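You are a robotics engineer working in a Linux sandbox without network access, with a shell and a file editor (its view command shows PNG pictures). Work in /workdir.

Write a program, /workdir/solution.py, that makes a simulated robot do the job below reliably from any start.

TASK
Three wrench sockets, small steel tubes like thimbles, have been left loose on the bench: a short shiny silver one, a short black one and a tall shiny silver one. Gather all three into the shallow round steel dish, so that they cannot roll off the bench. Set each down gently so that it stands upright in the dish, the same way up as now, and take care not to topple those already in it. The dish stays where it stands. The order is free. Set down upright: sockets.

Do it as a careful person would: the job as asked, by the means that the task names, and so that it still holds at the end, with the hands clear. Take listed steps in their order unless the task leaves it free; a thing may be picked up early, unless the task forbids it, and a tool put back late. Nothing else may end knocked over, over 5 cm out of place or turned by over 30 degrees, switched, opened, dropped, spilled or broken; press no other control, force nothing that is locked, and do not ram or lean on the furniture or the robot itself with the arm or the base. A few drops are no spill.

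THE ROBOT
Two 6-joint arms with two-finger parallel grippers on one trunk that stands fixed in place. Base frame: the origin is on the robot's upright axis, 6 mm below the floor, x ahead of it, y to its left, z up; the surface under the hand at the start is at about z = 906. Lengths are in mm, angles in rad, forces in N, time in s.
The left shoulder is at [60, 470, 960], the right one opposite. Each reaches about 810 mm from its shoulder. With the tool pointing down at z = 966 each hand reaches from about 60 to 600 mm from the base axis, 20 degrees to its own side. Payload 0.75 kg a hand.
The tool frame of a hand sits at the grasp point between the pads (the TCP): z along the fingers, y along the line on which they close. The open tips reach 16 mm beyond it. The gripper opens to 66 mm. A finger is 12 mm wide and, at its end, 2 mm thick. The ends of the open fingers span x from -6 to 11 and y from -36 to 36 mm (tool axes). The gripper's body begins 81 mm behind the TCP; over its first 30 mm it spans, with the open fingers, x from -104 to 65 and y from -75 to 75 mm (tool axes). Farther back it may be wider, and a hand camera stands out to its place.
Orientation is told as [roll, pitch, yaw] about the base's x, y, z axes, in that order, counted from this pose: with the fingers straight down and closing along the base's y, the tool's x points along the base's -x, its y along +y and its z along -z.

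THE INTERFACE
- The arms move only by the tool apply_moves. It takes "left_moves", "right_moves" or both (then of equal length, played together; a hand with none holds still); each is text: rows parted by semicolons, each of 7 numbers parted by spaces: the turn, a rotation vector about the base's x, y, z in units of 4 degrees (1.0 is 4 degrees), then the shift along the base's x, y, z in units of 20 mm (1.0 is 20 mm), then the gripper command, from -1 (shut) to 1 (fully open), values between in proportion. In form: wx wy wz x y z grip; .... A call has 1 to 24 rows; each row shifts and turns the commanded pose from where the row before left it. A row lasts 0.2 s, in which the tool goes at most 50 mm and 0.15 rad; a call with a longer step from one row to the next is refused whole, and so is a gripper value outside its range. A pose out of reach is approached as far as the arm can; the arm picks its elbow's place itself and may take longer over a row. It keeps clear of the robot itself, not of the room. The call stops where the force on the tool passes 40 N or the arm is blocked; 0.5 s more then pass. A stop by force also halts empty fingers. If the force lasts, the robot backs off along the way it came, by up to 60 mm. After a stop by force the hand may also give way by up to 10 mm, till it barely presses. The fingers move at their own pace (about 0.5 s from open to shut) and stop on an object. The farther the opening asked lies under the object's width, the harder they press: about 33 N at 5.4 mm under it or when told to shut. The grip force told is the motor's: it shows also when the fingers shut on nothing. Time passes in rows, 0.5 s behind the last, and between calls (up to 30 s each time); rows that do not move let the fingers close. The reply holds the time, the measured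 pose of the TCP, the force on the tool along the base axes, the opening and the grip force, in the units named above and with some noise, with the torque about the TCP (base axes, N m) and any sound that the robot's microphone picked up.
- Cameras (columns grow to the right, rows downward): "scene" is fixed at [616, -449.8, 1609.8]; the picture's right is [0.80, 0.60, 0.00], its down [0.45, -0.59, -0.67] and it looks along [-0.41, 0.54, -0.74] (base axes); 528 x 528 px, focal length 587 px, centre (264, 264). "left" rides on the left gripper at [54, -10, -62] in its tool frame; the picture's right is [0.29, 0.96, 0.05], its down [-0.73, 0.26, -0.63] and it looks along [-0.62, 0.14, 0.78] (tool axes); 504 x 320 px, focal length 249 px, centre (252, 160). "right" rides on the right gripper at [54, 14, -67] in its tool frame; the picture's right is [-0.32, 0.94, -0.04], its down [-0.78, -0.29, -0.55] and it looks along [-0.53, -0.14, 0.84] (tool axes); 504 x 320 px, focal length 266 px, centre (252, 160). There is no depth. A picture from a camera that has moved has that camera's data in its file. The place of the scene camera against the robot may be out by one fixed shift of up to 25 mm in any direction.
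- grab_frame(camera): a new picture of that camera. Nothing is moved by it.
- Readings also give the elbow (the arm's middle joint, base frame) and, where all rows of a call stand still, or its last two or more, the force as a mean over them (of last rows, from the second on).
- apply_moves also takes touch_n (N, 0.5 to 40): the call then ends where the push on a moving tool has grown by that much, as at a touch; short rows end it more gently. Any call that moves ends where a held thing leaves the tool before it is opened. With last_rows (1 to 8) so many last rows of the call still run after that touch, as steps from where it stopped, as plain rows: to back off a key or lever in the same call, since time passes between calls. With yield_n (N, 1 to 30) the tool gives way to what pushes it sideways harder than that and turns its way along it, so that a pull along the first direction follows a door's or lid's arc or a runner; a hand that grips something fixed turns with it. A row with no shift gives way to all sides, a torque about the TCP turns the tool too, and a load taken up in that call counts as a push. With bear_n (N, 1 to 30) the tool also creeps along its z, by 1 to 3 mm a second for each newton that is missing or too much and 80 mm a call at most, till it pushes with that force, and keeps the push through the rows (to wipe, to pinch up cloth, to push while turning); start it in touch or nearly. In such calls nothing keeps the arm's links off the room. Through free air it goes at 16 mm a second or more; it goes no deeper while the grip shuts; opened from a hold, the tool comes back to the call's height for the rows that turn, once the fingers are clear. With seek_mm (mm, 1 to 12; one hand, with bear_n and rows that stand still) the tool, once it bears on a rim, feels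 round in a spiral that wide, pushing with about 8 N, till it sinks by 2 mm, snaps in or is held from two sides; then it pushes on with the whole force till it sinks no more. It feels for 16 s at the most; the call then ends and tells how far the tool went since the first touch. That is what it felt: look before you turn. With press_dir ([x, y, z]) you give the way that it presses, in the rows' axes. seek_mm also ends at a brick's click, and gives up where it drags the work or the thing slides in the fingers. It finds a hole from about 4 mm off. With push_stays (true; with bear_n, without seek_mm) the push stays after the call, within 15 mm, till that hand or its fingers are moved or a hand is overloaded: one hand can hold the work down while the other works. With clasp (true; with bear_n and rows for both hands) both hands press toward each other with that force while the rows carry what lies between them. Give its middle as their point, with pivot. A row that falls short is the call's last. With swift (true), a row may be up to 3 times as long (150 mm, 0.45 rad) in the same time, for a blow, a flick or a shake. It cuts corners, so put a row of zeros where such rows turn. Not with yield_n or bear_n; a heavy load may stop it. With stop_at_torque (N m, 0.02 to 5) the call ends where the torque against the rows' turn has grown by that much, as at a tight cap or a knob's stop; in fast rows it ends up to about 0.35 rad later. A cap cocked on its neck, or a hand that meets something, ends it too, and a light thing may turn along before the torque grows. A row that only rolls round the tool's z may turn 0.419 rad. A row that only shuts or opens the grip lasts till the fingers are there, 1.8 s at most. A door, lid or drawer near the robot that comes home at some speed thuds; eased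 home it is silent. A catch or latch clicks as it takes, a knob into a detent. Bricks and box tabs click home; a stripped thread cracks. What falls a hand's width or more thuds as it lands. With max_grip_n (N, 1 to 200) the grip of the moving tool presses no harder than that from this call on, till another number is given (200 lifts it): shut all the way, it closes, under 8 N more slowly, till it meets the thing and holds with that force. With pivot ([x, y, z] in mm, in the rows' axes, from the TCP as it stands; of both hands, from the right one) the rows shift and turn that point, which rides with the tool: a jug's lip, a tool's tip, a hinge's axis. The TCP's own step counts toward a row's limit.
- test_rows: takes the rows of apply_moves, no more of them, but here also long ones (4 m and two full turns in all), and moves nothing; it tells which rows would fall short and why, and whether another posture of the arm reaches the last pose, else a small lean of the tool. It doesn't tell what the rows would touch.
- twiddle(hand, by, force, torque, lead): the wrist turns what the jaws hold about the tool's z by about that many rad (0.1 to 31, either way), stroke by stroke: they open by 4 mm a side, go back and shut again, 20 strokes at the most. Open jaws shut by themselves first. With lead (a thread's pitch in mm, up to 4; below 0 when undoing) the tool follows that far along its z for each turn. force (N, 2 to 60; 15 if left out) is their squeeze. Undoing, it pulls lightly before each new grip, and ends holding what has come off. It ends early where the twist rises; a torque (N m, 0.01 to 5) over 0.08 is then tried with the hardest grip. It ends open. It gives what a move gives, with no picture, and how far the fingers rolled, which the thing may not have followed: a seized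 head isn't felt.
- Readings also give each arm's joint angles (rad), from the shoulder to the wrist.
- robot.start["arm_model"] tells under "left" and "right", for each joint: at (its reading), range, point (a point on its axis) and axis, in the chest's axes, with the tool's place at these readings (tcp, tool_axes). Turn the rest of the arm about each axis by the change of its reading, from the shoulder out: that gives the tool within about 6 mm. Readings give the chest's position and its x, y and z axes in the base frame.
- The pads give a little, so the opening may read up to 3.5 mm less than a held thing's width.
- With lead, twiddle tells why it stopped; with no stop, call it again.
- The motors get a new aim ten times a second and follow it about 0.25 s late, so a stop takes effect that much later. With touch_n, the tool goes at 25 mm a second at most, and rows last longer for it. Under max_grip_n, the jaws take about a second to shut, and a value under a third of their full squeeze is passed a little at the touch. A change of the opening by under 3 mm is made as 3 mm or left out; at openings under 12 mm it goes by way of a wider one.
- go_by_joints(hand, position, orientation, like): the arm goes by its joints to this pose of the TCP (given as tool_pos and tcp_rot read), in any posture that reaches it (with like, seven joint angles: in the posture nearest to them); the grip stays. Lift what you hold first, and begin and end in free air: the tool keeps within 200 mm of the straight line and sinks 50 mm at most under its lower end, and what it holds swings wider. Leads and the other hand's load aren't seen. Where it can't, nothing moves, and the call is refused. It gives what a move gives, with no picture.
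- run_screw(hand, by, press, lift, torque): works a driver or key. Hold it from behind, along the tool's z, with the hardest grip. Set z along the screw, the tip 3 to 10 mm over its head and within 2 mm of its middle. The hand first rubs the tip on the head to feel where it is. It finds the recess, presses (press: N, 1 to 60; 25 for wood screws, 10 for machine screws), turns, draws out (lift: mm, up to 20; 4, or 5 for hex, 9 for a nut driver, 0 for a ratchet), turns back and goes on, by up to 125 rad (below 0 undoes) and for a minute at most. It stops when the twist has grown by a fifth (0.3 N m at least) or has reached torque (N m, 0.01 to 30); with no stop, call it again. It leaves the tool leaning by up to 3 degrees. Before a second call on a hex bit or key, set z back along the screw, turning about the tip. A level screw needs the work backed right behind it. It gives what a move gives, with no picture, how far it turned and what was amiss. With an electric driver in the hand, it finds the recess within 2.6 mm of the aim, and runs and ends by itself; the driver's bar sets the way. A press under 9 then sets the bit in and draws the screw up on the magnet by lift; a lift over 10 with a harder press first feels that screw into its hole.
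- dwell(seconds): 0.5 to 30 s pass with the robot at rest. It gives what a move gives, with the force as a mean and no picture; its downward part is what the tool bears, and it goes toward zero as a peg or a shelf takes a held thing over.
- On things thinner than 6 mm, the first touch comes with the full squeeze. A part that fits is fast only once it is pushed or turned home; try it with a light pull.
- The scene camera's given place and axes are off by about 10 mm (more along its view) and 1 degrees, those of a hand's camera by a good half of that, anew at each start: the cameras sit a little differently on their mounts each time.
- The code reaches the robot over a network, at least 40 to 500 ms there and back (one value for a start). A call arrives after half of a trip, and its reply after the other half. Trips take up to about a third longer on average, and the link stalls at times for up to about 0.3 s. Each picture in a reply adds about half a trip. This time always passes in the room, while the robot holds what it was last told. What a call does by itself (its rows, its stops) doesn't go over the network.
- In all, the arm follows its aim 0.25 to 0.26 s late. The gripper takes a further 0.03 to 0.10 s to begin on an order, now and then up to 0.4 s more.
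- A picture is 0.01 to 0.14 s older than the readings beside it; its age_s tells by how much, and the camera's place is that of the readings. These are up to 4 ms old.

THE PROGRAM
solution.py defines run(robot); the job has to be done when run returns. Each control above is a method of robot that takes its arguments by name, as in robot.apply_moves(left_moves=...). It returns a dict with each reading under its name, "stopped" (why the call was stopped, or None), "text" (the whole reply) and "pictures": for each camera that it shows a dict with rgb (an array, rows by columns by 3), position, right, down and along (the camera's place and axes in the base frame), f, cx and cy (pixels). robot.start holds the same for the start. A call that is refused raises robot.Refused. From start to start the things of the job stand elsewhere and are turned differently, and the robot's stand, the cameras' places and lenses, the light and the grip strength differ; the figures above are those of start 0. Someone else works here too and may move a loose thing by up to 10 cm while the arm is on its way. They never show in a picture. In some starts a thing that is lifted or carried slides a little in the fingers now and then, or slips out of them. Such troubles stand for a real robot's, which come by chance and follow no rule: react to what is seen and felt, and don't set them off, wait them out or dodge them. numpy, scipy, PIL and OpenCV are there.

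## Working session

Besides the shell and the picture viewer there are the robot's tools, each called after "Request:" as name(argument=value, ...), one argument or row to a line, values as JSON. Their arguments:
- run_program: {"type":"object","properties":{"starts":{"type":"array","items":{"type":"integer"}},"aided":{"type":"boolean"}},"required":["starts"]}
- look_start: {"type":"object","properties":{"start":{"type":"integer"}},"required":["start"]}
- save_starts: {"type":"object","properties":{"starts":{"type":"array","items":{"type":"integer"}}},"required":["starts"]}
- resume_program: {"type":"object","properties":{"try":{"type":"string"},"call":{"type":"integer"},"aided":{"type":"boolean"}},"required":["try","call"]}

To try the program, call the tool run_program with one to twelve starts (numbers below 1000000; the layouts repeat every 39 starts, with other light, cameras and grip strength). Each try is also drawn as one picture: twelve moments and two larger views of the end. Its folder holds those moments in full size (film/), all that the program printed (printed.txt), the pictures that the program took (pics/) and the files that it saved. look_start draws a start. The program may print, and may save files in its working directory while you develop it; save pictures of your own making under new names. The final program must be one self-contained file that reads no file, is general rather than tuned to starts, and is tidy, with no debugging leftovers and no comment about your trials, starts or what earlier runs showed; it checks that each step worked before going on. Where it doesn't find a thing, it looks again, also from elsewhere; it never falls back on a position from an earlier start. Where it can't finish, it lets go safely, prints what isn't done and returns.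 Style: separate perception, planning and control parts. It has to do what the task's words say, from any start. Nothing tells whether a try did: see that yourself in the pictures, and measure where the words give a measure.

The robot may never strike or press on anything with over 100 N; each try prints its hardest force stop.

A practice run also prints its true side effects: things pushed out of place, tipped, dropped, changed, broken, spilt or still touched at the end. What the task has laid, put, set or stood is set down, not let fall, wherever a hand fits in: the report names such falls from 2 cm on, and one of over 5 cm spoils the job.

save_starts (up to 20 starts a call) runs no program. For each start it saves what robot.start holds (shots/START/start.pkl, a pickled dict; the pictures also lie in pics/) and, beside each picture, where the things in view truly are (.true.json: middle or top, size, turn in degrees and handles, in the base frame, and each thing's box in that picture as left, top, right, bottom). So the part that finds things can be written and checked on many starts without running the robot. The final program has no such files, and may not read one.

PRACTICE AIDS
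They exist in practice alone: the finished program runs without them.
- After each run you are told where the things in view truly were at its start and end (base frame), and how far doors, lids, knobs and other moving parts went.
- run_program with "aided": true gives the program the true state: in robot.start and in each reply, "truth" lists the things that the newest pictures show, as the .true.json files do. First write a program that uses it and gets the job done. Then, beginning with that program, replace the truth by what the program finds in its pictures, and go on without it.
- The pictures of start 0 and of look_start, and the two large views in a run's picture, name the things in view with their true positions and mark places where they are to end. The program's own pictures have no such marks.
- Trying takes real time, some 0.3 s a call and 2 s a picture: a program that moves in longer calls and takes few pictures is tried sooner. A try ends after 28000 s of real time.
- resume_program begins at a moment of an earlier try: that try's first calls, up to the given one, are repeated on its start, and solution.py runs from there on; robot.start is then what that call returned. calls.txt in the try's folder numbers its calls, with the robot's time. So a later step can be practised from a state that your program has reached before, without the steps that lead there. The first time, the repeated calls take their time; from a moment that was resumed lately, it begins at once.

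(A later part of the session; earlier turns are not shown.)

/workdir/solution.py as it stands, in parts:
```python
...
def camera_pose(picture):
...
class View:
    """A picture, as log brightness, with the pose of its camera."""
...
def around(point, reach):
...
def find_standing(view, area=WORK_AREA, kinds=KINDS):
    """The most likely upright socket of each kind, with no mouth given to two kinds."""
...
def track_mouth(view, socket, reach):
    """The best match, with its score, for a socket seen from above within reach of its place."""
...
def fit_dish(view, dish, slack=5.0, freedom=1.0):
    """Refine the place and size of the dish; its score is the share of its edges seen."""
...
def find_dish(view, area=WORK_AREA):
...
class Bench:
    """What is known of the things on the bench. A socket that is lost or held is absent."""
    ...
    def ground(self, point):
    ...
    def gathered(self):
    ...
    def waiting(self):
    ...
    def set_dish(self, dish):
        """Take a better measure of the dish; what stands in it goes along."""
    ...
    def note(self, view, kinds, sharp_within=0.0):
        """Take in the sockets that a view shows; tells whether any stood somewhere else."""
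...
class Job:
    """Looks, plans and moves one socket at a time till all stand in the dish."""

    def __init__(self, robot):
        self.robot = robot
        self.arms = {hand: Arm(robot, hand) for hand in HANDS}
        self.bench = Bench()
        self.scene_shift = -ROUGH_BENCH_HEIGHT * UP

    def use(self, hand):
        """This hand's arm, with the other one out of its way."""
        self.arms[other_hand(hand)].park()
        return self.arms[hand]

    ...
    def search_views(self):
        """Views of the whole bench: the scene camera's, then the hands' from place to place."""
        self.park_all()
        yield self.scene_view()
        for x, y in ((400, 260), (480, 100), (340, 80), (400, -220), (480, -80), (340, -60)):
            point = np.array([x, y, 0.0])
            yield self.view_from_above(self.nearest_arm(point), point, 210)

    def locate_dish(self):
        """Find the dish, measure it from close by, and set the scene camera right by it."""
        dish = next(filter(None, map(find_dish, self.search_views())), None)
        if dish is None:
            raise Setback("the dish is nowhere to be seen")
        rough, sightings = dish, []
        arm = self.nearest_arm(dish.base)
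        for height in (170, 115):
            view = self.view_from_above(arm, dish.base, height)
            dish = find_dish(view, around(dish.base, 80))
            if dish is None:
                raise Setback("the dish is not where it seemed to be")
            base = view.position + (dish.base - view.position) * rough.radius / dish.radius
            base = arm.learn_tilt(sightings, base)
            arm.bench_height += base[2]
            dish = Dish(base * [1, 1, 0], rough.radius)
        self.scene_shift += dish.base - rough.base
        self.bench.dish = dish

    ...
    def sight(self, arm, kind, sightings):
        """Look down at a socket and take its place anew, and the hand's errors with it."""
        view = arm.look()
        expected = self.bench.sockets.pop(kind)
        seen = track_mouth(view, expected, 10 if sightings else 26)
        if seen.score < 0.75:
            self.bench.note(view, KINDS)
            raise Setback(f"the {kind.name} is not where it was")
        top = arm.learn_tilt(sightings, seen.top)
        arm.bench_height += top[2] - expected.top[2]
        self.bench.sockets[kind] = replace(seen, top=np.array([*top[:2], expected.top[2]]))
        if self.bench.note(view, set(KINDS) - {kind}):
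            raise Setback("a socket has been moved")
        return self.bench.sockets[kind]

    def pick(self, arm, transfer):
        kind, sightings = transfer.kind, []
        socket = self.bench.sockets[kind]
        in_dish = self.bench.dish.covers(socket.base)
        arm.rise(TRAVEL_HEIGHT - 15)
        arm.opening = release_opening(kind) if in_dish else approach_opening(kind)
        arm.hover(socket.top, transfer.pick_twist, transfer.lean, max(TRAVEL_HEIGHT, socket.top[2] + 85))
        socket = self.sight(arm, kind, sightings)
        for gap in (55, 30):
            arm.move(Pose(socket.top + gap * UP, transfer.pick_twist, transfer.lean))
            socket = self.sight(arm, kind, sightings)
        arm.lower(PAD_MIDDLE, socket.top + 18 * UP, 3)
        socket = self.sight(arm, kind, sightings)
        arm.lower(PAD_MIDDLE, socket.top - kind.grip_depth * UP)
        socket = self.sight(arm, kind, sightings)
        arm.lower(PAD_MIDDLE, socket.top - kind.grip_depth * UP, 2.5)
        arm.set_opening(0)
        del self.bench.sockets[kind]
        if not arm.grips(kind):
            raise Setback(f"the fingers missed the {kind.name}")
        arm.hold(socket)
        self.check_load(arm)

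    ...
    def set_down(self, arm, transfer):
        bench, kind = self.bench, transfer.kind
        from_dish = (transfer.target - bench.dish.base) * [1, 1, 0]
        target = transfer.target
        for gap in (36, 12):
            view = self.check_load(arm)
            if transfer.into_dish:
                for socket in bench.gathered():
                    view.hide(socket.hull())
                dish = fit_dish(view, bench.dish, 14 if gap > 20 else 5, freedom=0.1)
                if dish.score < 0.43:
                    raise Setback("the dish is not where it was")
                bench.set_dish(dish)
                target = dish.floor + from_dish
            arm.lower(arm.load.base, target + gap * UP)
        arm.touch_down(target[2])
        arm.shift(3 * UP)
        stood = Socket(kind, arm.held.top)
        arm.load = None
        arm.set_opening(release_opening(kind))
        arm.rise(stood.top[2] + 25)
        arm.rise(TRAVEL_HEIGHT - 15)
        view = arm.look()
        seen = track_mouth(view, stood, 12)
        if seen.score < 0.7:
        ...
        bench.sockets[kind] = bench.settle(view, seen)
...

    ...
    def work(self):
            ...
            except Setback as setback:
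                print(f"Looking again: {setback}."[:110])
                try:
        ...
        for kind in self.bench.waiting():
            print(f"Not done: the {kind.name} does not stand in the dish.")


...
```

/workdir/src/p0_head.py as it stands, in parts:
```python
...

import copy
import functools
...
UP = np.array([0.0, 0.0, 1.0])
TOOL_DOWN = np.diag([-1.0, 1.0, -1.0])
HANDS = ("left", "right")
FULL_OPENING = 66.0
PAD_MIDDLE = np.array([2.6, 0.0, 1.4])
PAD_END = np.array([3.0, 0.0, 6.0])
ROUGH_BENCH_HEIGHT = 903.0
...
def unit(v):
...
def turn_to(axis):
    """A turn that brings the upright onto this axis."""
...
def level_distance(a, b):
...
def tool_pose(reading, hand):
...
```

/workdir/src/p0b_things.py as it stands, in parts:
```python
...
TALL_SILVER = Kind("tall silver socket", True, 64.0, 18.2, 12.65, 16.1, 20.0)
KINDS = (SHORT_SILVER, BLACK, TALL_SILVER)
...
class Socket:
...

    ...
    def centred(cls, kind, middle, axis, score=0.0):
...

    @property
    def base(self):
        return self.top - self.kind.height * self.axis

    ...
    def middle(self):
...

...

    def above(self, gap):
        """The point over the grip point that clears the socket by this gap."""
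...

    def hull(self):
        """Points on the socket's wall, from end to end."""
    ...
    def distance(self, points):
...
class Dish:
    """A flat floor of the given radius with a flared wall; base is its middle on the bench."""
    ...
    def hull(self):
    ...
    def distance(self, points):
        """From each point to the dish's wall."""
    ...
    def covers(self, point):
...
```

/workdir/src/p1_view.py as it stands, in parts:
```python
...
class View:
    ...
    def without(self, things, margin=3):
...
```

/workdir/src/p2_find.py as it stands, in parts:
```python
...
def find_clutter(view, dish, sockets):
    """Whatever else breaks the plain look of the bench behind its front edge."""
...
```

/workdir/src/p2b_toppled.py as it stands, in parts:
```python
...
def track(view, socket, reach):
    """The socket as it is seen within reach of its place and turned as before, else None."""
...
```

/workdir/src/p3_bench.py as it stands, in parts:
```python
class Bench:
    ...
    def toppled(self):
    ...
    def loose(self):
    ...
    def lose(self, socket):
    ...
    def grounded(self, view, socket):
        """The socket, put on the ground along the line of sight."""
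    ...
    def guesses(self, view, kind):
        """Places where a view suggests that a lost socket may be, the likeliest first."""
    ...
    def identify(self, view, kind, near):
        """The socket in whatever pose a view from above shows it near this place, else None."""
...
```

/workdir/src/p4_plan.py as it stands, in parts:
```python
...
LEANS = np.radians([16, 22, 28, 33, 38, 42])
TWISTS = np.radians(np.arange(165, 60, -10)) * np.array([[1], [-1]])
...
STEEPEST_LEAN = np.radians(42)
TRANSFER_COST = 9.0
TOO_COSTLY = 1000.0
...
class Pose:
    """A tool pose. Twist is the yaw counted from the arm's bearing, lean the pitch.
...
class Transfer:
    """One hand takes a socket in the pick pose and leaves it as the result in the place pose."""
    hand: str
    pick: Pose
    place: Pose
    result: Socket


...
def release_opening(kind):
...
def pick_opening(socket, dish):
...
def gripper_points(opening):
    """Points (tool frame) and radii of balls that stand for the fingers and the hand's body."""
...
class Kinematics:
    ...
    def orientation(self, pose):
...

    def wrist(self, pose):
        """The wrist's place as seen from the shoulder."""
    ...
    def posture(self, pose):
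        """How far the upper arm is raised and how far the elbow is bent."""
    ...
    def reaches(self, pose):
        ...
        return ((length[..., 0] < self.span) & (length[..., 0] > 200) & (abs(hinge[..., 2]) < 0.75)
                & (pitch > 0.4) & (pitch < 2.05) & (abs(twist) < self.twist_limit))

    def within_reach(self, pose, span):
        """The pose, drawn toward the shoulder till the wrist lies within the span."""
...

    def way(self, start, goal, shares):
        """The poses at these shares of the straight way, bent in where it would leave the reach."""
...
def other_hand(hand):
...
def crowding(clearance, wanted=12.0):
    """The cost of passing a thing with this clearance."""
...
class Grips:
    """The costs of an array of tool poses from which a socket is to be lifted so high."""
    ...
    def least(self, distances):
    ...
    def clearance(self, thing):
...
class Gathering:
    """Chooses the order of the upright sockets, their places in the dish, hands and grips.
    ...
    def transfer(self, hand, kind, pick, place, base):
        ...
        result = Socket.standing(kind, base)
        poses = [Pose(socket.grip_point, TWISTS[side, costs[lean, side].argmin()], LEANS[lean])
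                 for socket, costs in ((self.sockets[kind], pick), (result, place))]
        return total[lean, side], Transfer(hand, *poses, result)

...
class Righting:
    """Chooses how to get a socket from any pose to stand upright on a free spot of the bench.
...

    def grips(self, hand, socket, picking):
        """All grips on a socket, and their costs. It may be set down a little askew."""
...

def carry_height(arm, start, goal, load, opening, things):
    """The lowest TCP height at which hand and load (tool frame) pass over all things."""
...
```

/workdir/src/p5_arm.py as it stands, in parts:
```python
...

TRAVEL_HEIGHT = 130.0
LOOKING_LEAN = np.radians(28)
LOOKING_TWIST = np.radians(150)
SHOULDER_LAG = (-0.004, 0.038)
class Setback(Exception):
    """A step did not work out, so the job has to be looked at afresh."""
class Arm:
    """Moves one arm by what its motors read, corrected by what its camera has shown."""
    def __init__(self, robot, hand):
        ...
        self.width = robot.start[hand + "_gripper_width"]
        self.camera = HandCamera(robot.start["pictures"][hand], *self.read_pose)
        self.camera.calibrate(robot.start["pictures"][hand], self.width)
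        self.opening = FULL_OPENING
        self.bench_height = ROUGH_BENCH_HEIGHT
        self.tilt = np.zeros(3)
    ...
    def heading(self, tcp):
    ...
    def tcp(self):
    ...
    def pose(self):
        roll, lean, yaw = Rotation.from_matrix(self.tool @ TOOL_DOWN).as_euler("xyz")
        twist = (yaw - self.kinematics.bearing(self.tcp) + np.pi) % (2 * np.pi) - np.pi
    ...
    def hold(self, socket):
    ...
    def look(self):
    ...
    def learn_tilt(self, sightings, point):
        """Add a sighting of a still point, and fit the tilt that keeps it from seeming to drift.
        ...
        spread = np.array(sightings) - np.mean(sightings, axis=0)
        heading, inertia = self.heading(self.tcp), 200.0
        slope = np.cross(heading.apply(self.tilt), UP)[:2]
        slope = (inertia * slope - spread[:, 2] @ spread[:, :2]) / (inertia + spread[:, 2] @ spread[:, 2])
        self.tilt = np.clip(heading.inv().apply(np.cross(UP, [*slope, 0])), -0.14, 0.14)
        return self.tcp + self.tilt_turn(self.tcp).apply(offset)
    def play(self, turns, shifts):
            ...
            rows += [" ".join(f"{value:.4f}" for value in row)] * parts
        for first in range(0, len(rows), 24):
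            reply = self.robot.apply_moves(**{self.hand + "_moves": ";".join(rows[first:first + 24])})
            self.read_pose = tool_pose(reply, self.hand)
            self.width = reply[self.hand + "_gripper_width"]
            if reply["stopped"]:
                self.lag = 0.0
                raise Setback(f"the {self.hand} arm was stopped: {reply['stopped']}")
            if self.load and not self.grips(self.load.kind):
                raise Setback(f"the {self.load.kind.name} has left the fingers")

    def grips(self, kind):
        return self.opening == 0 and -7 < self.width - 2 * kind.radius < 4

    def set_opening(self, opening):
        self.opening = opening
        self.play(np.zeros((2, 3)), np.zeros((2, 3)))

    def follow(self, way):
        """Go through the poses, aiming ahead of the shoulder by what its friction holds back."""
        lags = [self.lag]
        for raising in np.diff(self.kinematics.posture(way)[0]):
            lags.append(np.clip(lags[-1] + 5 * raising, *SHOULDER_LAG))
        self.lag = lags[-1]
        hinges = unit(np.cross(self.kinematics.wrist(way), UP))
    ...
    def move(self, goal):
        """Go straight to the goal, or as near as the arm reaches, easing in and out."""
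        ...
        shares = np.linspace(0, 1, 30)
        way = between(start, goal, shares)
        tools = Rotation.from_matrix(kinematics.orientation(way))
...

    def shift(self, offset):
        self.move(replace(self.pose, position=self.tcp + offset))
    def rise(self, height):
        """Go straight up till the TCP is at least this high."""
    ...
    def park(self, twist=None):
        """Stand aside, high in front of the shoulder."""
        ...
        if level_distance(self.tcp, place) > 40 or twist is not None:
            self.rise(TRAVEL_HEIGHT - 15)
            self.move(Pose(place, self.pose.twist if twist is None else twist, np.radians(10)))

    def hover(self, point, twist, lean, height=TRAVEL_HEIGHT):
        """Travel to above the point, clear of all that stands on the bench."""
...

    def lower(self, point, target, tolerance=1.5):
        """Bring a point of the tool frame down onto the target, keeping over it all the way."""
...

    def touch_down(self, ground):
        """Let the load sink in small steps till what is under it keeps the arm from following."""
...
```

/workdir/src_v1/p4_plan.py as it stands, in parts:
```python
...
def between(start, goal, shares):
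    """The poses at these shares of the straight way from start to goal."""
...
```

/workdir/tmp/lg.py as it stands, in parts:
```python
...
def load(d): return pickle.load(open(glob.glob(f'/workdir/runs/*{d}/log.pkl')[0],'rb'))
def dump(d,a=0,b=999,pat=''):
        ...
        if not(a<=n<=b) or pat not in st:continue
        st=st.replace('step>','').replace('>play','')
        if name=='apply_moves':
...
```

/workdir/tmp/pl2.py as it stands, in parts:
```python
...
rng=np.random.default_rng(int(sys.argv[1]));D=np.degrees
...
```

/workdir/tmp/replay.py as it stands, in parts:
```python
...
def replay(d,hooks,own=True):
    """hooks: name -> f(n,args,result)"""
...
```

```bash
cd /workdir && python3 - <<'EOF'
p='/workdir/src/p0b_things.py';s=open(p).read()
a=s.index('    def above(self');b=s.index('    def hull(self')
s=s[:a]+s[b:]
open(p,'w').write(s)

p='/workdir/src/p4_plan.py';s=open(p).read()
s=s.replace('''                & (pitch > 0.4) & (pitch < 2.05) & (abs(twist) < self.twist_limit))''','''                & (pitch > 0.4) & (pitch < 2.05) & (abs(twist - pose.twist) < 1.5)
                & (np.maximum(abs(twist), abs(pose.twist)) < self.twist_limit))''')
s=s.replace('''        poses = [Pose(socket.grip_point, TWISTS[side, costs[lean, side].argmin()], LEANS[lean])
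                 for socket, costs in ((self.sockets[kind], pick), (result, place))]
        return total[lean, side], Transfer(hand, *poses, result)''','''        poses = [Pose(socket.grip_point, TWISTS[side, costs[lean, side].argmin()], LEANS[lean])
                 for socket, costs in ((self.sockets[kind], pick), (result, place))]
        return total[lean, side], Transfer(hand, PAD_MIDDLE, self.sockets[kind], result, *poses)''')
s=s.replace('''    """One hand takes a socket in the pick pose and leaves it as the result in the place pose."""
    hand: str
    pick: Pose
    place: Pose
    result: Socket
''','''    """One hand takes a socket and leaves it as the result; the poses are those of the pad point."""
    hand: str
    pad: np.ndarray
    socket: Socket
    result: Socket
    pick: Pose
    place: Pose

    def back(self):
        return replace(self, result=self.socket, place=self.pick)
''')
a=s.index('    def grips(self, hand, socket, picking)');b=s.index('def carry_height')
s=s[:a]+'''    def grips(self, hand, socket, picking, skew=0):
        """Poses and costs of all grips on a socket. It may be set down a little aslant."""
        arm, dish = self.arms[hand], self.bench.dish
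        axis = unit(socket.axis * [1, 1, 0]) if socket.lying else socket.axis
        turns = Rotation.from_euler("z", skew, degrees=True) * turn_to(axis) * self.TURNS
        tools = turns.as_matrix().reshape(-1, 36, 3, 3) @ TOOL_DOWN
        point = socket.middle if skew else socket.grip_point
        poses = arm.pose(np.broadcast_to(point, tools.shape[:3]), tools)
        lean, roll = np.degrees(poses.lean), np.degrees(poses.roll)
        barred = (abs(lean) > 51) | (abs(roll) > 31) | (tools[..., 2, 2] > -0.6)
        unease = (roll / 8) ** 2 + (lean / 30) ** 2
        if picking:
            barred |= (lean < -1) | (poses.lean > STEEPEST_LEAN)
            unease += (np.minimum(lean - 25, 0) / 10) ** 2
        poses.lean = np.clip(poses.lean, -STEEPEST_LEAN, STEEPEST_LEAN)
        opening = pick_opening(socket, dish) if picking else release_opening(socket.kind)
        grips = Grips(arm, arm.tcp_pose(poses, PAD_END), unease + TOO_COSTLY * barred, opening,
                      45 if dish.covers(point) else 30, dish)
        tips = grips.least(grips.points[..., 2]) - self.bench.ground(point)
        return poses, (grips.cost(self.others) + np.minimum(tips - 3, 0) ** 2 / 2
                       + crowding(grips.clearance(self.bench.clutter), 16))

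    def skews(self):
        """How far off square (degrees) the fingers may take the socket if they only shift it."""
        if not self.socket.lying:
            return ()
        stubby = self.socket.kind.height < 2.3 * self.socket.kind.radius
        return (15, -15, 90, 75, 105) if stubby else (15, -15)

    def transfers(self, hand, goals):
        """Cost and transfer of the cheapest ways to each goal, with the cost of going on."""
        ways = {skew: self.grips(hand, self.socket, True, skew) for skew in (0, *self.skews())}
        for onward, goal in goals:
            places, place = self.grips(hand, goal, False)
            for skew in ways if goal.lying else [0]:
                picks, pick = ways[skew]
                swing = abs(picks.twist[:, :, None] - places.twist[:, None])
                total = pick[:, :, None] + place[:, None] + swing + 10 * (swing > 3.4)
                angle, first, second = np.unravel_index(total.argmin(), total.shape)
                yield total.min() + onward + 2 * TRANSFER_COST * bool(skew), Transfer(
                    hand, PAD_END, self.socket, goal, picks[angle, first], places[angle, second])

    def standing_costs(self, hand):
        """What it costs this hand to stand the socket up from each of the beds."""
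        place = np.min([cost + self.grips(hand, stand, False)[1].min(axis=1)
                        for cost, stand in self.stands], axis=0)
        return [(self.grips(hand, bed, True)[1].min(axis=1) + place).min() for _, bed in self.beds]

    def next_transfer(self):
        """Cost of the cheapest way, and the transfer that it begins with."""
        onward = np.min([self.standing_costs(hand) for hand in HANDS], axis=0) + TRANSFER_COST
        goals = self.stands + [(cost + more, bed) for (cost, bed), more in zip(self.beds, onward)
                               if more < onward.min() + TRANSFER_COST]
        return min((option for hand in HANDS for option in self.transfers(hand, goals)),
                   key=lambda option: option[0])


def in_the_way(arm, transfer, bench):
    """The other sockets that hand or load would touch where a transfer begins and ends."""
    kind = transfer.socket.kind
    others = bench.others(kind)
    gaps = [other.distance(transfer.result.hull()).min() - 2 for other in others]
    for pose, opening in ((transfer.pick, pick_opening(transfer.socket, bench.dish)),
                          (transfer.place, release_opening(kind))):
        points, radii = gripper_points(opening)
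        points = pose.position + (points - transfer.pad) @ arm.orientation(pose).T
        gaps = np.minimum(gaps, [(other.distance(points) - radii).min() for other in others])
    return [other for other, gap in zip(others, gaps) if gap < 1]


def next_transfer(arms, bench):
    """Stand up what has toppled, else gather; first clear away a socket that is in the way."""
    def to_free_spot(sockets):
        options = [Righting(arms, bench, socket).next_transfer() for socket in sockets]
        return min([(TOO_COSTLY, None), *options], key=lambda option: option[0])[1]

    transfer = to_free_spot(bench.toppled())
    if transfer is None and bench.loose():
        transfer = Gathering(arms, bench).next_transfer([s.kind for s in bench.loose()])
    blocking = in_the_way(arms[transfer.hand], transfer, bench) if transfer else []
    return to_free_spot(socket for socket in blocking if socket.upright) or transfer


'''+s[b:]
s=s.replace('''    def wrist(self, pose):''','''    def tcp_pose(self, pose, point):
        """The TCP's pose that puts a point of the tool frame at the given pose's position."""
        return replace(pose, position=pose.position - self.orientation(pose) @ point)

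    def wrist(self, pose):''')
open(p,'w').write(s)

p='/workdir/src/p5_arm.py';s=open(p).read()
s=s.replace('''LOOKING_LEAN = np.radians(28)
''','').replace('TRAVEL_HEIGHT = 130.0','SAFE_HEIGHT = 115.0\nTRAVEL_HEIGHT = 130.0').replace('TRAVEL_HEIGHT - 15','SAFE_HEIGHT')
a=s.index('        roll, lean, yaw = Rotation');b=s.index('    @property\n    def held')
s=s[:a]+'        return self.kinematics.pose(self.tcp, self.tool)\n\n'+s[b:]
a=s.index('        for first in range(0, len(rows), 24)');b=s.index('    def set_opening')
s=s[:a]+'''        for first in range(0, len(rows), 24):
            self.send(";".join(rows[first:first + 24]))

    def send(self, rows):
        try:
            reply = self.robot.apply_moves(**{self.hand + "_moves": rows})
        except self.robot.Refused as refusal:
            raise Setback(f"a move was refused ({refusal})") from refusal
        self.read_pose = tool_pose(reply, self.hand)
        self.width = reply[self.hand + "_gripper_width"]
        self.squeeze = reply[self.hand + "_grasp_force"]
        if reply["stopped"]:
            self.lag = 0.0
        if self.load and not self.grips(self.load.kind):
            raise Setback(f"the {self.load.kind.name} has left the fingers")
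        if reply["stopped"]:
            self.kinematics.avoid_stretch(self.pose)
            raise Setback(f"the {self.hand} arm was stopped ({reply['stopped']})")

    def grips(self, kind):
        return self.opening == 0 and self.squeeze > 5 and -10 < self.width - 2 * kind.radius < 9

''' +s[b:]
s=s.replace('''        self.opening = FULL_OPENING
''','''        self.opening, self.squeeze = FULL_OPENING, 0.0
''')
a=s.index('        way = between(start, goal, shares)');b=s.index('    def shift(self')
s=s[:a]+'''        way = kinematics.way(start, goal, shares)
        tools, bends = Rotation.from_matrix(kinematics.orientation(way)), kinematics.posture(way)[1]
        strides = np.linalg.norm(np.diff(way.position, axis=0), axis=1)
        rows = np.max([strides / (16 if self.load else 26),
                       (tools[1:] * tools[:-1].inv()).magnitude() / 0.085,
                       abs(np.diff(bends)) / (0.07 * bends[1:] + 0.005)], axis=0)
        done = np.cumsum([0, *rows + 1e-6])
        eased = (1 - np.cos(np.linspace(0, np.pi, int(done[-1]) + 2))) / 2
        self.follow(kinematics.way(start, goal, np.interp(eased * done[-1], done, shares)))

'''+s[b:]
a=s.index('    def hover(self');b=s.index('    def lower(self')
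s=s[:a]+'''    def hover(self, pose, height):
        """Travel to above the pose, clear of all that stands on the bench."""
        if abs(pose.twist - self.pose.twist) > 2.7:
            self.park()
            self.park(pose.twist)
        self.rise(SAFE_HEIGHT)
        goal = replace(pose, position=np.array([*pose.position[:2], height]))
        self.move(self.kinematics.within_reach(goal, self.kinematics.span - 8))

    def look_down(self, point, height, side=None):
        """The view from above a point; the farther it lies, the more the hand leans out."""
        twist = np.copysign(LOOKING_TWIST, side or self.pose.twist)
        lean = np.interp(level_distance(point, self.kinematics.shoulder), [610, 720], [28, 46])
        self.hover(Pose(point, twist, np.radians(lean)), height)
        return self.look()

'''+s[b:]
a=s.index('    def touch_down')
s=s[:a]+'''    def touch_down(self, rest):
        """Let the load sink in small steps till the ground holds it, its middle about at rest."""
        heights = [self.held.middle[2] - rest]
        while heights[-1] > -18:
            self.shift(-2.5 * UP)
            heights.append(self.held.middle[2] - rest)
            if len(heights) > 3 and heights[-4] - heights[-1] < 2.0 and heights[-1] < 10:
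                return
            if len(heights) > 7 and heights[-8] - heights[-1] < 4.0:
                break
        raise Setback("the socket found no footing where it was expected")

    def let_go(self):
        """Ease the push, open the fingers a little and draw them off upward; gives the socket."""
        self.shift(3 * UP)
        socket, self.load = self.held, None
        self.set_opening(release_opening(socket.kind))
        self.rise(socket.hull()[:, 2].max() + 25)
        self.rise(SAFE_HEIGHT)
        self.opening = FULL_OPENING
        return socket
'''
s=s.replace('''        slope = (inertia * slope - spread[:, 2] @ spread[:, :2]) / (inertia + spread[:, 2] @ spread[:, 2])
''','''        slope = (inertia * slope - depths @ spread[:, :2]) / (inertia + depths @ depths)
''').replace('''        heading, inertia = self.heading(self.tcp), 200.0
''','''        heading, depths, inertia = self.heading(self.tcp), spread[:, 2], 200.0
''')
open(p,'w').write(s)

p='/workdir/src/p4_plan.py';s=open(p).read()
s=s.replace('''    def way(self, start''','''    def avoid_stretch(self, pose):
        """Reach less far after a stop in this pose; a straight elbow's friction reads as force."""
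        if np.linalg.norm(self.wrist(pose)) > self.easy_span:
            self.span, self.easy_span = self.span - 4, self.easy_span - 8

    def way(self, start''')
open(p,'w').write(s)
EOF
cat > src/p6_job.py <<'EOF'


class Survey:
    """Points the cameras at the bench and keeps what is known of it up to date."""

    def __init__(self, robot, arms, bench):
        self.robot, self.arms, self.bench = robot, arms, bench
        self.scene_shift = -ROUGH_BENCH_HEIGHT * UP

    def use(self, hand):
        """This hand's arm, with the other one out of its way."""
        self.arms[other_hand(hand)].park()
        return self.arms[hand]

    def nearest_arm(self, point):
        return self.use(min(HANDS, key=lambda hand: level_distance(
            point, self.arms[hand].kinematics.shoulder)))

    def scene_view(self):
        picture = self.robot.grab_frame(camera="scene")["pictures"]["scene"]
        position, axes = camera_pose(picture)
        loads = [arm.held for arm in self.arms.values() if arm.load]
        return View(picture, position + self.scene_shift, axes).without(loads, margin=12)

    def open_view(self):
        """The scene camera's view with both arms out of it."""
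        for arm in self.arms.values():
            arm.park()
        return self.scene_view()

    def search_views(self):
        """Views of the whole bench: the scene camera's, then the hands' from place to place."""
        yield self.open_view()
        for side in (1, -1):
            for x, y in ((400, 280), (560, 220), (520, 70), (350, 70)):
                point = np.array([x, side * y, 0.0])
                yield self.nearest_arm(point).look_down(point, 210)

    def locate_dish(self):
        """Find the dish, measure it from close by, and set the scene camera right by it."""
        dish = next(filter(None, map(find_dish, self.search_views())), None)
        if dish is None:
            raise Setback("the dish is nowhere to be seen")
        rough, sightings = dish, []
        arm = self.nearest_arm(dish.base)
        for height in (170, SAFE_HEIGHT):
            view = arm.look_down(dish.base, height)
            dish = find_dish(view, around(dish.base, 80))
            if dish is None:
                raise Setback("the dish is not where it seemed to be")
            base = view.position + (dish.base - view.position) * rough.radius / dish.radius
            base = arm.learn_tilt(sightings, base)
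            arm.bench_height += base[2]
            dish = Dish(base * [1, 1, 0], rough.radius)
        self.scene_shift += dish.base - rough.base
        self.bench.dish = dish

    def inspect(self, kind, near, arm=None):
        """Look from above at a place where a socket may be; tells whether it is there."""
        arm = arm or self.nearest_arm(near)
        for height in (160, SAFE_HEIGHT):
            seen = self.bench.identify(arm.look_down(near, height), kind, near)
            if seen is None:
                return False
            if seen.upright and level_distance(seen.middle, near) < 20:
                break
            near = seen.middle
        self.bench.sockets[kind] = seen
        return True

    def search(self, kind):
        """Look for a socket where it was last, then wherever a view of the bench suggests."""
        bench = self.bench
        if kind in bench.last_seen and self.inspect(kind, bench.last_seen[kind]):
            return True
        return any(self.inspect(kind, place)
                   for view in self.search_views() for place in bench.guesses(view, kind))

    def review_dish(self, arm):
        """See from above that the dish is in its place and that all in it still stand."""
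        bench = self.bench
        view = arm.look_down(bench.dish.base, 160)
        dish = fit_dish(view.without(bench.sockets.values()), bench.dish, 16, freedom=0.3)
        if dish.score > 0.5:
            bench.set_dish(replace(dish, radius=bench.dish.radius))
        for socket in bench.gathered():
            if seen := track(view, socket, 12):
                bench.sockets[socket.kind] = bench.grounded(view, seen)
            else:
                bench.lose(socket)
        if dish.score <= 0.5:
            self.locate_dish()

    def update(self):
        """Find whatever has no known place."""
        bench = self.bench
        if bench.dish is None:
            self.locate_dish()
            view = self.open_view()
            for kind, socket in find_standing(view).items():
                bench.sockets[kind] = bench.grounded(view, socket)
            bench.clutter = find_clutter(view, bench.dish, bench.sockets.values())
        elif bench.loose():
            bench.note(self.scene_view())
        for kind in KINDS:
            if kind not in bench.sockets:
                self.search(kind)
        if bench.toppled():
            view = self.open_view()
            bench.note(view)
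            bench.clutter = find_clutter(view, bench.dish, bench.sockets.values())


class Job:
    """Looks, plans and moves one socket at a time till all stand in the dish."""

    def __init__(self, robot):
        self.arms = {hand: Arm(robot, hand) for hand in HANDS}
        self.bench = Bench()
        self.survey = Survey(robot, self.arms, self.bench)

    def sight(self, arm, view, kind, sightings):
        """Take a socket's place anew from a hand's view, and the hand's errors with it."""
        bench = self.bench
        expected = bench.sockets[kind]
        seen = track(view, expected, 10 if sightings else 26)
        if seen is None:
            bench.note(view)
            if bench.sockets[kind] is expected:
                bench.lose(expected)
            raise Setback(f"the {kind.name} is not where it was")
        top = arm.learn_tilt(sightings, seen.top)
        arm.bench_height += top[2] - expected.top[2]
        bench.sockets[kind] = replace(seen, top=np.array([*top[:2], expected.top[2]]))
        if bench.note(view, but=kind):
            raise Setback("a socket has been moved")
        return bench.sockets[kind]

    def pick(self, arm, transfer):
        planned, kind, sightings = transfer.socket, transfer.socket.kind, []
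        depth = planned.hull()[:, 2].max() - transfer.pick.position[2]

        def aim(gap):
            """The pick pose, following the socket as last seen, with the pads this far over it."""
            socket = self.bench.sockets[kind]
            shift = socket.middle - planned.middle + (depth + gap) * UP
            return replace(transfer.pick, position=transfer.pick.position + shift,
                           twist=transfer.pick.twist + np.cross(planned.axis, socket.axis)[2])

        arm.rise(SAFE_HEIGHT)
        if not planned.upright:
            view = arm.look_down(planned.middle, SAFE_HEIGHT, side=transfer.pick.twist)
            self.sight(arm, view, kind, [])
        arm.opening = pick_opening(planned, self.bench.dish)
        arm.hover(aim(0), max(SAFE_HEIGHT, aim(90).position[2]))
        if planned.upright:
            self.sight(arm, arm.look(), kind, sightings)
        for gap in (55, 30):
            arm.move(arm.kinematics.tcp_pose(aim(gap), transfer.pad))
            self.sight(arm, arm.look(), kind, sightings)
        arm.lower(transfer.pad, aim(18).position, 3)
        self.sight(arm, arm.look(), kind, sightings)
        arm.lower(transfer.pad, aim(-depth).position)
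        if planned.upright:
            self.sight(arm, arm.look(), kind, sightings)
            arm.lower(transfer.pad, aim(-depth).position, 2.5)
        socket = self.bench.sockets[kind]
        self.bench.lose(socket)
        arm.set_opening(0)
        if not arm.grips(kind):
            raise Setback(f"the fingers missed the {kind.name}")
        arm.hold(socket)
        self.check_load(arm)

    @staticmethod
    def check_load(arm):
        """See how an upright socket sits in the fingers; gives the view with it blanked."""
        view = arm.look()
        if unit(view.position - arm.held.top) @ arm.held.axis > 0.7:
            seen = track_mouth(view, arm.held, 8)
            if seen.score > 0.55:
                arm.hold(seen)
        return view.without([arm.held])

    def carry(self, arm, transfer):
        bench = self.bench
        arm.rise(transfer.pick.position[2] + 30)
        self.check_load(arm)
        if bench.loose():
            bench.note(self.survey.scene_view())
        goal = replace(transfer.place, position=transfer.result.middle)
        goal = arm.kinematics.tcp_pose(goal, arm.load.middle)
        goal.position[2] = carry_height(arm.kinematics, arm.pose, goal, arm.load.hull(), arm.width,
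                                        [bench.dish, *bench.sockets.values()])
        arm.rise(goal.position[2])
        arm.move(goal)

    def set_down(self, arm, transfer):
        bench, kind, target = self.bench, transfer.result.kind, transfer.result.middle
        into_dish = bench.dish.covers(target)
        for gap in (36, 12):
            if into_dish:
                view = self.check_load(arm).without(bench.gathered())
                dish = fit_dish(view, bench.dish, 14 if gap > 20 else 5, freedom=0.1)
                if dish.score < 0.43:
                    raise Setback("the dish is not where it was")
                target = target + dish.base - bench.dish.base
                bench.set_dish(dish)
            arm.lower(arm.load.middle, target + gap * UP, 1.5 if into_dish else 3)
        arm.touch_down(target[2])
        left = Socket.centred(kind, arm.held.middle, transfer.result.axis)
        bench.lose(left)
        arm.let_go()
        if into_dish and left.upright:
            bench.sockets[kind] = left
            self.survey.review_dish(arm)
        elif not self.survey.inspect(kind, left.middle, arm):
            raise Setback(f"the {kind.name} is not where it was set down")

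    def perform(self, transfer):
        """Carry out a transfer; a socket that can't be delivered goes back where it was."""
        arm = self.survey.use(transfer.hand)
        self.pick(arm, transfer)
        try:
            self.carry(arm, transfer)
            self.set_down(arm, transfer)
        except Setback:
            if arm.load and arm.grips(arm.load.kind):
                self.carry(arm, transfer.back())
                self.set_down(arm, transfer.back())
            raise

    def free_hands(self):
        """Set down on the spot whatever is still held, and lift both hands clear."""
        for arm in self.arms.values():
            if arm.load:
                held = arm.held
                self.bench.lose(held)
                gap = held.hull()[:, 2].min() - self.bench.ground(held.middle)
                with contextlib.suppress(Setback):
                    if arm.grips(held.kind):
                        arm.touch_down(held.middle[2] - gap)
                arm.load = None
            if arm.opening == 0:
                arm.set_opening(release_opening(TALL_SILVER))
            arm.rise(SAFE_HEIGHT)
            arm.opening = FULL_OPENING

    def work(self):
        kinematics = {hand: arm.kinematics for hand, arm in self.arms.items()}
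        troubled = False
        for _ in range(MOST_ROUNDS):
            try:
                self.free_hands()
                if troubled and self.bench.dish:
                    self.survey.review_dish(self.survey.nearest_arm(self.bench.dish.base))
                troubled = False
                self.survey.update()
                transfer = next_transfer(kinematics, self.bench)
                if transfer is None:
                    break
                self.perform(transfer)
            except Setback as setback:
                print(f"Looking again: {setback}.")
                troubled = True

    def finish(self):
        for step in (self.free_hands, *(arm.park for arm in self.arms.values())):
            try:
                step()
            except Setback as setback:
                print(f"While clearing the hands: {setback}.")
        for kind in self.bench.waiting():
            print(f"Not done: the {kind.name} does not stand in the dish.")


def run(robot):
    job = Job(robot)
    job.work()
    job.finish()
EOF
sed -i 's/^import copy/import contextlib\nimport copy/' src/p0_head.py
sed -i 's/^TRAVEL_HEIGHT = 130.0/MOST_ROUNDS = 24/' src/p5_arm.py; grep -n TRAVEL_HEIGHT src/*.py
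python3 - <<'EOF'
p='/workdir/src/p5_arm.py';s=open(p).read()
s=s.replace('''and draw them off upward; gives the socket."""''','''and draw them off upward."""').replace('''        self.opening = FULL_OPENING
        return socket
''','''        self.opening = FULL_OPENING
''')
open(p,'w').write(s)
p='/workdir/src/z_dev.py';s=open(p).read()
s+='''

import builtins as _builtins
def print(*a): _builtins.print(" ".join(map(str, a))[:120])
_perform = Job.perform
def _loud(self, t):
    f = lambda p: "(%d %d %d)" % tuple(np.round(np.degrees([p.twist, p.lean, p.roll])))
    if t.pad is PAD_END:
        print(len(getattr(self.survey.robot, "log", [])), t.socket.kind.name[:5], t.hand[0], t.socket.middle[:2].round(), f(t.pick), f(t.place), "UP" if t.result.upright else "lay")
    _perform(self, t)
Job.perform = _loud
'''
open(p,'w').write(s)
p='/workdir/tmp/replay.py';s=open(p).read()
s=s.replace("s.n=0\n","s.n=0;s.log=[]\n",1)
open(p,'w').write(s)
p='/workdir/tmp/lg.py';s=open(p).read()
s=s.replace(".replace('>play','')",".replace('>play','').replace('>send','').replace('_loud>perform>','').replace('>follow','')")
open(p,'w').write(s)
EOF
cat > tmp/exp_sab.py <<'EOF'


_carry = Job.carry
def _sabotage(self, arm, transfer):
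    if not hasattr(self, "rng"):
        self.rng = np.random.default_rng(int(abs(arm.robot.start['left_tool_pos'][0] * 10 + arm.robot.start['right_tool_pos'][1] * 1000)))
        self.when, self.over = self.rng.integers(3), self.rng.random() < 0.45
    self.when -= 1
    if self.when != -1:
        return _carry(self, arm, transfer)
    if self.over: _carry(self, arm, transfer)
    else: arm.rise(arm.tcp[2] + 22)
    arm.move(replace(arm.pose, roll=self.rng.choice([-1, 1]) * 0.6))
    print("SABOTAGE", arm.load.kind.name[:5], self.over)
    arm.set_opening(arm.width + 9)
Job.carry = _sabotage
EOF
./build.sh dev && cat tmp/exp_sab.py >> solution.py; cd tmp; python3 pl2.py 0 b | sed -n 10,14p
```

```text
1618 solution.py
 9 ta [424. 129.] h136: 19 ta l(-1 10 0)>(-20 10 0) ly[400 180] | 6 ta l(160 40 0)>(120 -42 0) UP[400 180] |  18s
10 ta [403. 155.] h-110: 6 ta l(-66 40 0)>(-58 -42 0) UP[400 160] |  9s
11 bl [564. -61.] h-44: 39 bl r(-158 40 0)>(-103 40 0) ly[ 420 -140] | 6 bl r(77 40 0)>(77 -42 0) UP[ 420 -140] |  17s
12 sh [474. 208.] h135: 19 sh l(-13 10 0)>(-30 10 0) ly[480 220] | 7 sh l(150 40 0)>(77 -42 0) UP[540 220] |  16s
13 sh [417. 307.] h-41: 11 sh l(-8 39 13)>(-19 -42 0) UP[440 240] |  8s  File "<stdin>", line 19
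    '''
    ^
SyntaxError: unterminated triple-quoted string literal (detected at line 26)
```

```bash
cd /workdir && python3 - <<'EOF'
p='/workdir/src/p5_arm.py';s=open(p).read()
s=s.replace("off upward; gives the socket.","off upward.").replace('''        self.opening = FULL_OPENING
        return socket
''','''        self.opening = FULL_OPENING
''')
open(p,'w').write(s)
p='/workdir/src/z_dev.py';s=open(p).read()
s+='''

import builtins as _builtins
def print(*a): _builtins.print(" ".join(map(str, a))[:120])
_perform = Job.perform
def _loud(self, t):
    f = lambda p: "(%d %d %d)" % tuple(np.round(np.degrees([p.twist, p.lean, p.roll])))
    if t.pad is PAD_END:
        print(len(getattr(self.survey.robot, "log", [])), t.socket.kind.name[:5], t.hand[0], t.socket.middle[:2].round(), f(t.pick), f(t.place), "UP" if t.result.upright else "lay")
    _perform(self, t)
Job.perform = _loud
'''
open(p,'w').write(s)
p='/workdir/tmp/replay.py';s=open(p).read()
s=s.replace("s.n=0\n","s.n=0;s.log=[]\n",1)
open(p,'w').write(s)
p='/workdir/tmp/lg.py';s=open(p).read()
s=s.replace(".replace('>play','')",".replace('>play','').replace('>send','').replace('_loud>perform>','').replace('>follow','')")
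open(p,'w').write(s)
EOF
./build.sh dev && cat tmp/exp_sab.py >> solution.py; wc -l src/*
```

```text
1628 solution.py
   56 src/p0_head.py
  114 src/p0b_things.py
  156 src/p1_view.py
  187 src/p2_find.py
   96 src/p2b_toppled.py
   74 src/p3_bench.py
  412 src/p4_plan.py
  208 src/p5_arm.py
  280 src/p6_job.py
   45 src/z_dev.py
 1628 total
```

Request:
run_program(
  starts=[0,1,2,4],
  aided=true,
)

```text
start 0: the program ran to its end; ended at 429 s after 300 calls; force stops 0; side effects: none; picture: runs/010_start0/film.png
truly, at the start (base frame, mm): 21 mm socket middle [414.0, 198.0, 923.0], turned 100.0 degrees; parts dish middle [501.0, -56.0, 923.0], turned 171.0 degrees; 22 mm impact socket middle [416.0, -191.0, 924.0], turned -158.0 degrees; 24 mm deep socket middle [311.0, 95.0, 938.0], turned 83.0 degrees
truly, at the end (base frame, mm): 21 mm socket middle [488.0, -24.0, 928.0], turned 87.0 degrees; parts dish middle [501.0, -56.0, 923.0], turned 171.0 degrees; 22 mm impact socket middle [490.0, -86.0, 928.0], turned -162.0 degrees; 24 mm deep socket middle [538.0, -52.0, 943.0], turned 62.0 degrees
truly, parts that move: vent button slides from 0 (shut) to 4 (open) mm: -0 at the start, -0 to -0 on the way, -0 at the end; bulb test button slides from 0 (shut) to 4 (open) mm: -0 at the start, -0 to -0 on the way, -0 at the end
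Looking again: the short silver socket has left the fingers.
41 short l [427.  80.] (125 20 0) (98 20 0) lay
81 short l [462. 160.] (-80 40 0) (-80 -42 0) UP
SABOTAGE short True
Looking again: the short silver socket has left the fingers.
118 short l [371. 182.] (-151 40 0) (-130 -42 0) UP
Looking again: the black socket is not where it was.

start 1: the program ran to its end; ended at 437 s after 317 calls; force stops 2, the hardest at 40 N; side effects: none; picture: runs/010_start1/film.png
truly, at the start (base frame, mm): 21 mm socket middle [411.0, 108.0, 919.0], turned -162.0 degrees; parts dish middle [536.0, 71.0, 917.0], turned -7.0 degrees; 22 mm impact socket middle [408.0, -21.0, 919.0], turned 176.0 degrees; 24 mm deep socket middle [365.0, 35.0, 933.0], turned -98.0 degrees
truly, at the end (base frame, mm): 21 mm socket middle [556.0, 42.0, 923.0], turned -87.0 degrees; parts dish middle [524.0, 49.0, 917.0], turned -8.0 degrees; 22 mm impact socket middle [520.0, 78.0, 923.0], turned 178.0 degrees; 24 mm deep socket middle [502.0, 27.0, 937.0], turned -79.0 degrees
truly, parts that move: bulb test button slides from 0 (shut) to 4 (open) mm: -0 at the start, -0 to -0 on the way, -0 at the end
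SABOTAGE short True
Looking again: the short silver socket has left the fingers.
41 short l [510.  39.] (-106 9 20) (-111 10 0) lay
Looking again: the left arm was stopped (stopped in row 2 (left hand): the force on the tool passed its limit at 40 N (t
73 short r [499.  28.] (-163 40 0) (-159 40 0) lay
Looking again: the right arm was stopped (stopped in row 1 (right hand): the force on the tool passed its limit at 40 N 
99 short l [510.  32.] (-156 29 12) (-150 30 0) lay
155 short l [503. 215.] (-154 40 0) (-115 -42 0) UP

start 2: the program ran to its end; ended at 443 s after 297 calls; force stops 0; side effects: none; picture: runs/010_start2/film.png
truly, at the start (base frame, mm): 21 mm socket middle [428.0, 317.0, 914.0], turned 125.0 degrees; parts dish middle [442.0, 177.0, 913.0], turned -96.0 degrees; 22 mm impact socket middle [418.0, -81.0, 914.0], turned -153.0 degrees; 24 mm deep socket middle [316.0, 99.0, 929.0], turned 12.0 degrees; rubber mallet middle [578.0, -539.0, 924.0], turned -126.0 degrees
truly, at the end (base frame, mm): 21 mm socket middle [410.0, 187.0, 918.0], turned 107.0 degrees; parts dish middle [442.0, 177.0, 913.0], turned -96.0 degrees; 22 mm impact socket middle [451.0, 140.0, 918.0], turned 166.0 degrees; 24 mm deep socket middle [470.0, 199.0, 933.0], turned 35.0 degrees; rubber mallet middle [578.0, -539.0, 924.0], turned -126.0 degrees
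truly, parts that move: vent button slides from 0 (shut) to 4 (open) mm: -0 at the start, -0 to -0 on the way, -0 at the end; bulb test button slides from 0 (shut) to 4 (open) mm: -0 at the start, -0 to -0 on the way, -0 at the end; cap tester pump turns from 0 (shut) to 32 (open) degrees: -0 at the start, -0 to -0 on the way, -0 at the end
SABOTAGE black True
Looking again: the black socket has left the fingers.
70 black r [464. -61.] (-91 39 13) (-74 -42 0) UP
Looking again: the dish is not where it was.
Looking again: the black socket is not where it was.

start 4: the program ran to its end; ended at 367 s after 229 calls; force stops 0; side effects: none; picture: runs/010_start4/film.png
truly, at the start (base frame, mm): 21 mm socket middle [402.0, 188.0, 919.0], turned 15.0 degrees; parts dish middle [525.0, 92.0, 917.0], turned 96.0 degrees; 22 mm impact socket middle [390.0, -117.0, 919.0], turned -179.0 degrees; 24 mm deep socket middle [308.0, 84.0, 934.0], turned -85.0 degrees; radiator cap middle [666.0, 13.0, 909.0], turned -76.0 degrees
truly, at the end (base frame, mm): 21 mm socket middle [542.0, 115.0, 923.0], turned -28.0 degrees; parts dish middle [527.0, 92.0, 917.0], turned 95.0 degrees; 22 mm impact socket middle [547.0, 71.0, 923.0], turned -151.0 degrees; 24 mm deep socket middle [490.0, 104.0, 938.0], turned -66.0 degrees; rubber mallet middle [520.0, -673.0, 930.0], turned -91.0 degrees
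truly, parts that move: bulb test button slides from 0 (shut) to 4 (open) mm: -0 at the start, -0 to -0 on the way, -0 at the end; spark button slides from 0 (shut) to 4 (open) mm: -0 at the start, -0 to -0 on the way, -0 at the end
SABOTAGE tall  True
Looking again: the tall silver socket has left the fingers.
Looking again: the short silver socket is not where it was.
101 black l [560.  87.] (-163 30 0) (-157 30 0) UP
```

```bash
cd /workdir/tmp && python3 lg.py 010_start1 36 112 | grep -v "park\|rise" | cut -c1-170
```

```text
36 update>search>inspect>look_down>look left 
37 update>search>inspect>look_down>hover>move l t54 n3 d [-12.4 -20.5 -48.2] p [501.9  47.3 121.3] F [0 0 4] w 65.5  
38 update>search>inspect>look_down>look left 
40 update>open_view>scene_view scene 
44 pick>look_down>hover>move l t84 n22 d [ 213.9 -399.8 -106.5] p [505.   48.6 102.9] F [-19  21  -8] w 65.5  
45 pick>look_down>look left 
47 pick>hover>move l t89 n11 d [-20.3  16.6  33. ] p [487.9  60.9 137.6] F [ 24 -24  10] w 43.6  
48 pick>move l t90 n3 d [ 18.  -22.  -60.2] p [501.5  45.1  95.8] F [-22  20  -6] w 43.6  
49 pick>look left 
50 pick>move l t92 n2 d [  2.8  -8.2 -23.8] p [507.1  36.8  76.3] F [ 8 -8  7] w 43.6  
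51 pick>look left 
52 pick>lower>shift>move l t94 n1 d [-6.2 -1.6 26. ] p [502.   33.2  77. ] F [ 26 -24   7] w 43.6  
53 pick>lower>shift>move l t95 n2 d [  0.2   1.2 -15.8] p [501.   33.8  62.3] F [ 25 -24   5] w 43.6  
54 pick>lower>shift>move l t96 n1 d [ 0.8  1.  -2.6] p [500.9  33.8  60.3] F [ 23 -22   5] w 43.6  
55 pick>look left 
56 pick>lower>shift>move l t98 n1 d [-5.3 -6.2 -5.3] p [497.6  30.8  60.4] F [ 22 -20   8] w 43.6  
57 pick>lower>shift>move l t99 n2 d [ -2.2  -2.7 -12.6] p [497.1  28.9  60.7] F [ 18 -16  11] w 43.6  
58 pick>lower>shift>move l t100 n2 d [ -1.5  -1.  -18. ] p [496.9  28.6  61.1] F [ 14 -12  19] w 43.6  
59 pick>lower>shift>move l t101 n2 d [ -1.4  -0.5 -18. ] p [498.   27.6  61. ] F [11 -8 28] w 43.2  
60 pick>lower>shift>move l t103 n2 d [ -2.6   0.5 -18.1] p [498.  28.  62.] F [-9  9 -2] w 43.6  row 2 (left hand): the force on the tool passed its limit a 
62 review_dish>look_down>hover>move l t107 n10 d [14.6 73.4 71.6] p [515.6  98.4 148.3] F [ 0  0 -6] w 65.5  
63 review_dish>look_down>look left 
65 review_dish>locate_dish>search_views>open_view>scene_view scene 
66 review_dish>locate_dish>look_down>hover>move l t118 n20 d [ 218.7 -351.   -65.7] p [509.5  97.3 133.1] F [-19  20  -9] w 65.5  
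67 review_dish>locate_dish>look_down>look left 
68 review_dish>locate_dish>look_down>hover>move l t120 n2 d [ 12.3 -29.1 -24.8] p [520.7  70.1 106.8] F [-18  20  -6] w 65.5  
69 review_dish>locate_dish>look_down>look left 
70 update>scene_view scene 
72 update>open_view>scene_view scene 
73 pick>look_down>hover>move r t135 n21 d [ 191.4  452.5 -117.9] p [480.    4.4  97. ] F [-20 -20  -5] w 65.9  
74 pick>look_down>look right 
76 pick>hover>move r t138 n3 d [ 9.9  5.8 37.4] p [496.3  14.9 130.1] F [22 20  6] w 42.8  
77 pick>move r t139 n2 d [ 16.9  13.8 -64.9] p [506.   23.3  86.7] F [-17 -17  -3] w 42.8  
78 pick>look right 
79 pick>move r t141 n2 d [  5.3   3.7 -23.7] p [514.8  27.5  67.4] F [7 4 6] w 42.8  
80 pick>look right 
81 pick>lower>shift>move r t143 n1 d [-6.1  0.  28.1] p [510.1  28.6  65.2] F [25 24  3] w 42.8  
82 pick>lower>shift>move r t144 n1 d [ -1.   -0.4 -12.2] p [509.3  28.2  56.7] F [23 20  2] w 42.8  
83 pick>lower>shift>move r t145 n1 d [-0.4 -0.2 -4.6] p [507.9  27.5  49.6] F [24 21  1] w 42.8  
84 pick>look right 
85 pick>lower>shift>move r t147 n1 d [  0.1  -0.5 -28.6] p [507.6  27.6  38.9] F [12 12  4] w 42.8  
86 pick>lower>shift>move r t148 n1 d [ -0.6  -1.4 -35.5] p [508.   27.9  28. ] F [ 2  1 11] w 42.8  
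87 pick>lower>shift>move r t148 n1 d [ -0.9  -1.6 -11.5] p [509.1  29.4  27.5] F [14 12 18] w 42.8  
88 pick>lower>shift>move r t150 n1 d [-1.4 -2.6 12.9] p [506.7  27.2  27.3] F [19 18 12] w 42.8  
89 pick>lower>shift>move r t150 n1 d [  0.   -1.4 -35.3] p [508.   28.9  27.8] F [ 6  7 26] w 42.8  
90 pick>lower>shift>move r t151 n1 d [ -1.   -2.7 -11.5] p [508.5  29.2  27.9] F [16 15 31] w 42.5  
91 pick>lower>shift>move r t152 n1 d [-1.4 -2.9 -7.3] p [508.1  29.1  28.4] F [-11 -10  -2] w 42.8  row 1 (right hand): the force on the tool passed its limit  
94 review_dish>look_down>hover>move l t164 n20 d [ 219.1 -354.1  -78.9] p [512.4  90.3 133.1] F [-18  21  -9] w 65.5  
95 review_dish>look_down>look left 
96 update>scene_view scene 
98 update>open_view>scene_view scene 
99 pick>look_down>hover>move l t180 n22 d [ 214.4 -401.7 -123.7] p [503.   45.2  88.2] F [-18  20  -5] w 65.5  
100 pick>look_down>look left 
102 pick>hover>move l t184 n4 d [  0.6 -11.7  37.1] p [506.1  28.2 133.9] F [ 22 -23   8] w 43.6  
103 pick>move l t185 n4 d [ -3.2   3.8 -38.9] p [500.6  33.8  95.1] F [ 10 -11  -1] w 43.6  
104 pick>look left 
105 pick>move l t187 n2 d [  1.8  -2.3 -48.7] p [499.9  33.7  71.6] F [ 3 -4  5] w 43.6  
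106 pick>look left 
107 pick>lower>shift>move l t188 n1 d [  2.9  -1.4 -12.9] p [501.6  32.2  57.7] F [ 4 -4  7] w 43.6  
108 pick>look left 
109 pick>lower>shift>move l t190 n1 d [  3.1   1.2 -18. ] p [505.   32.8  44.3] F [ 4 -4  8] w 43.6  
110 pick>lower>shift>move l t191 n1 d [ -0.2   0.5 -18. ] p [506.1  29.9  42.1] F [ 10 -13  18] w 43.9  
111 pick>lower>shift>move l t192 n1 d [ -1.4   3.5 -18. ] p [504.2  28.   35.9] F [ 8 -7 12] w 43.6  
112 pick>lower>shift>move l t193 n1 d [ 0.8  5.2 26.2] p [505.9  42.2  22.3] F [ 14 -16   3] w 43.2  
```

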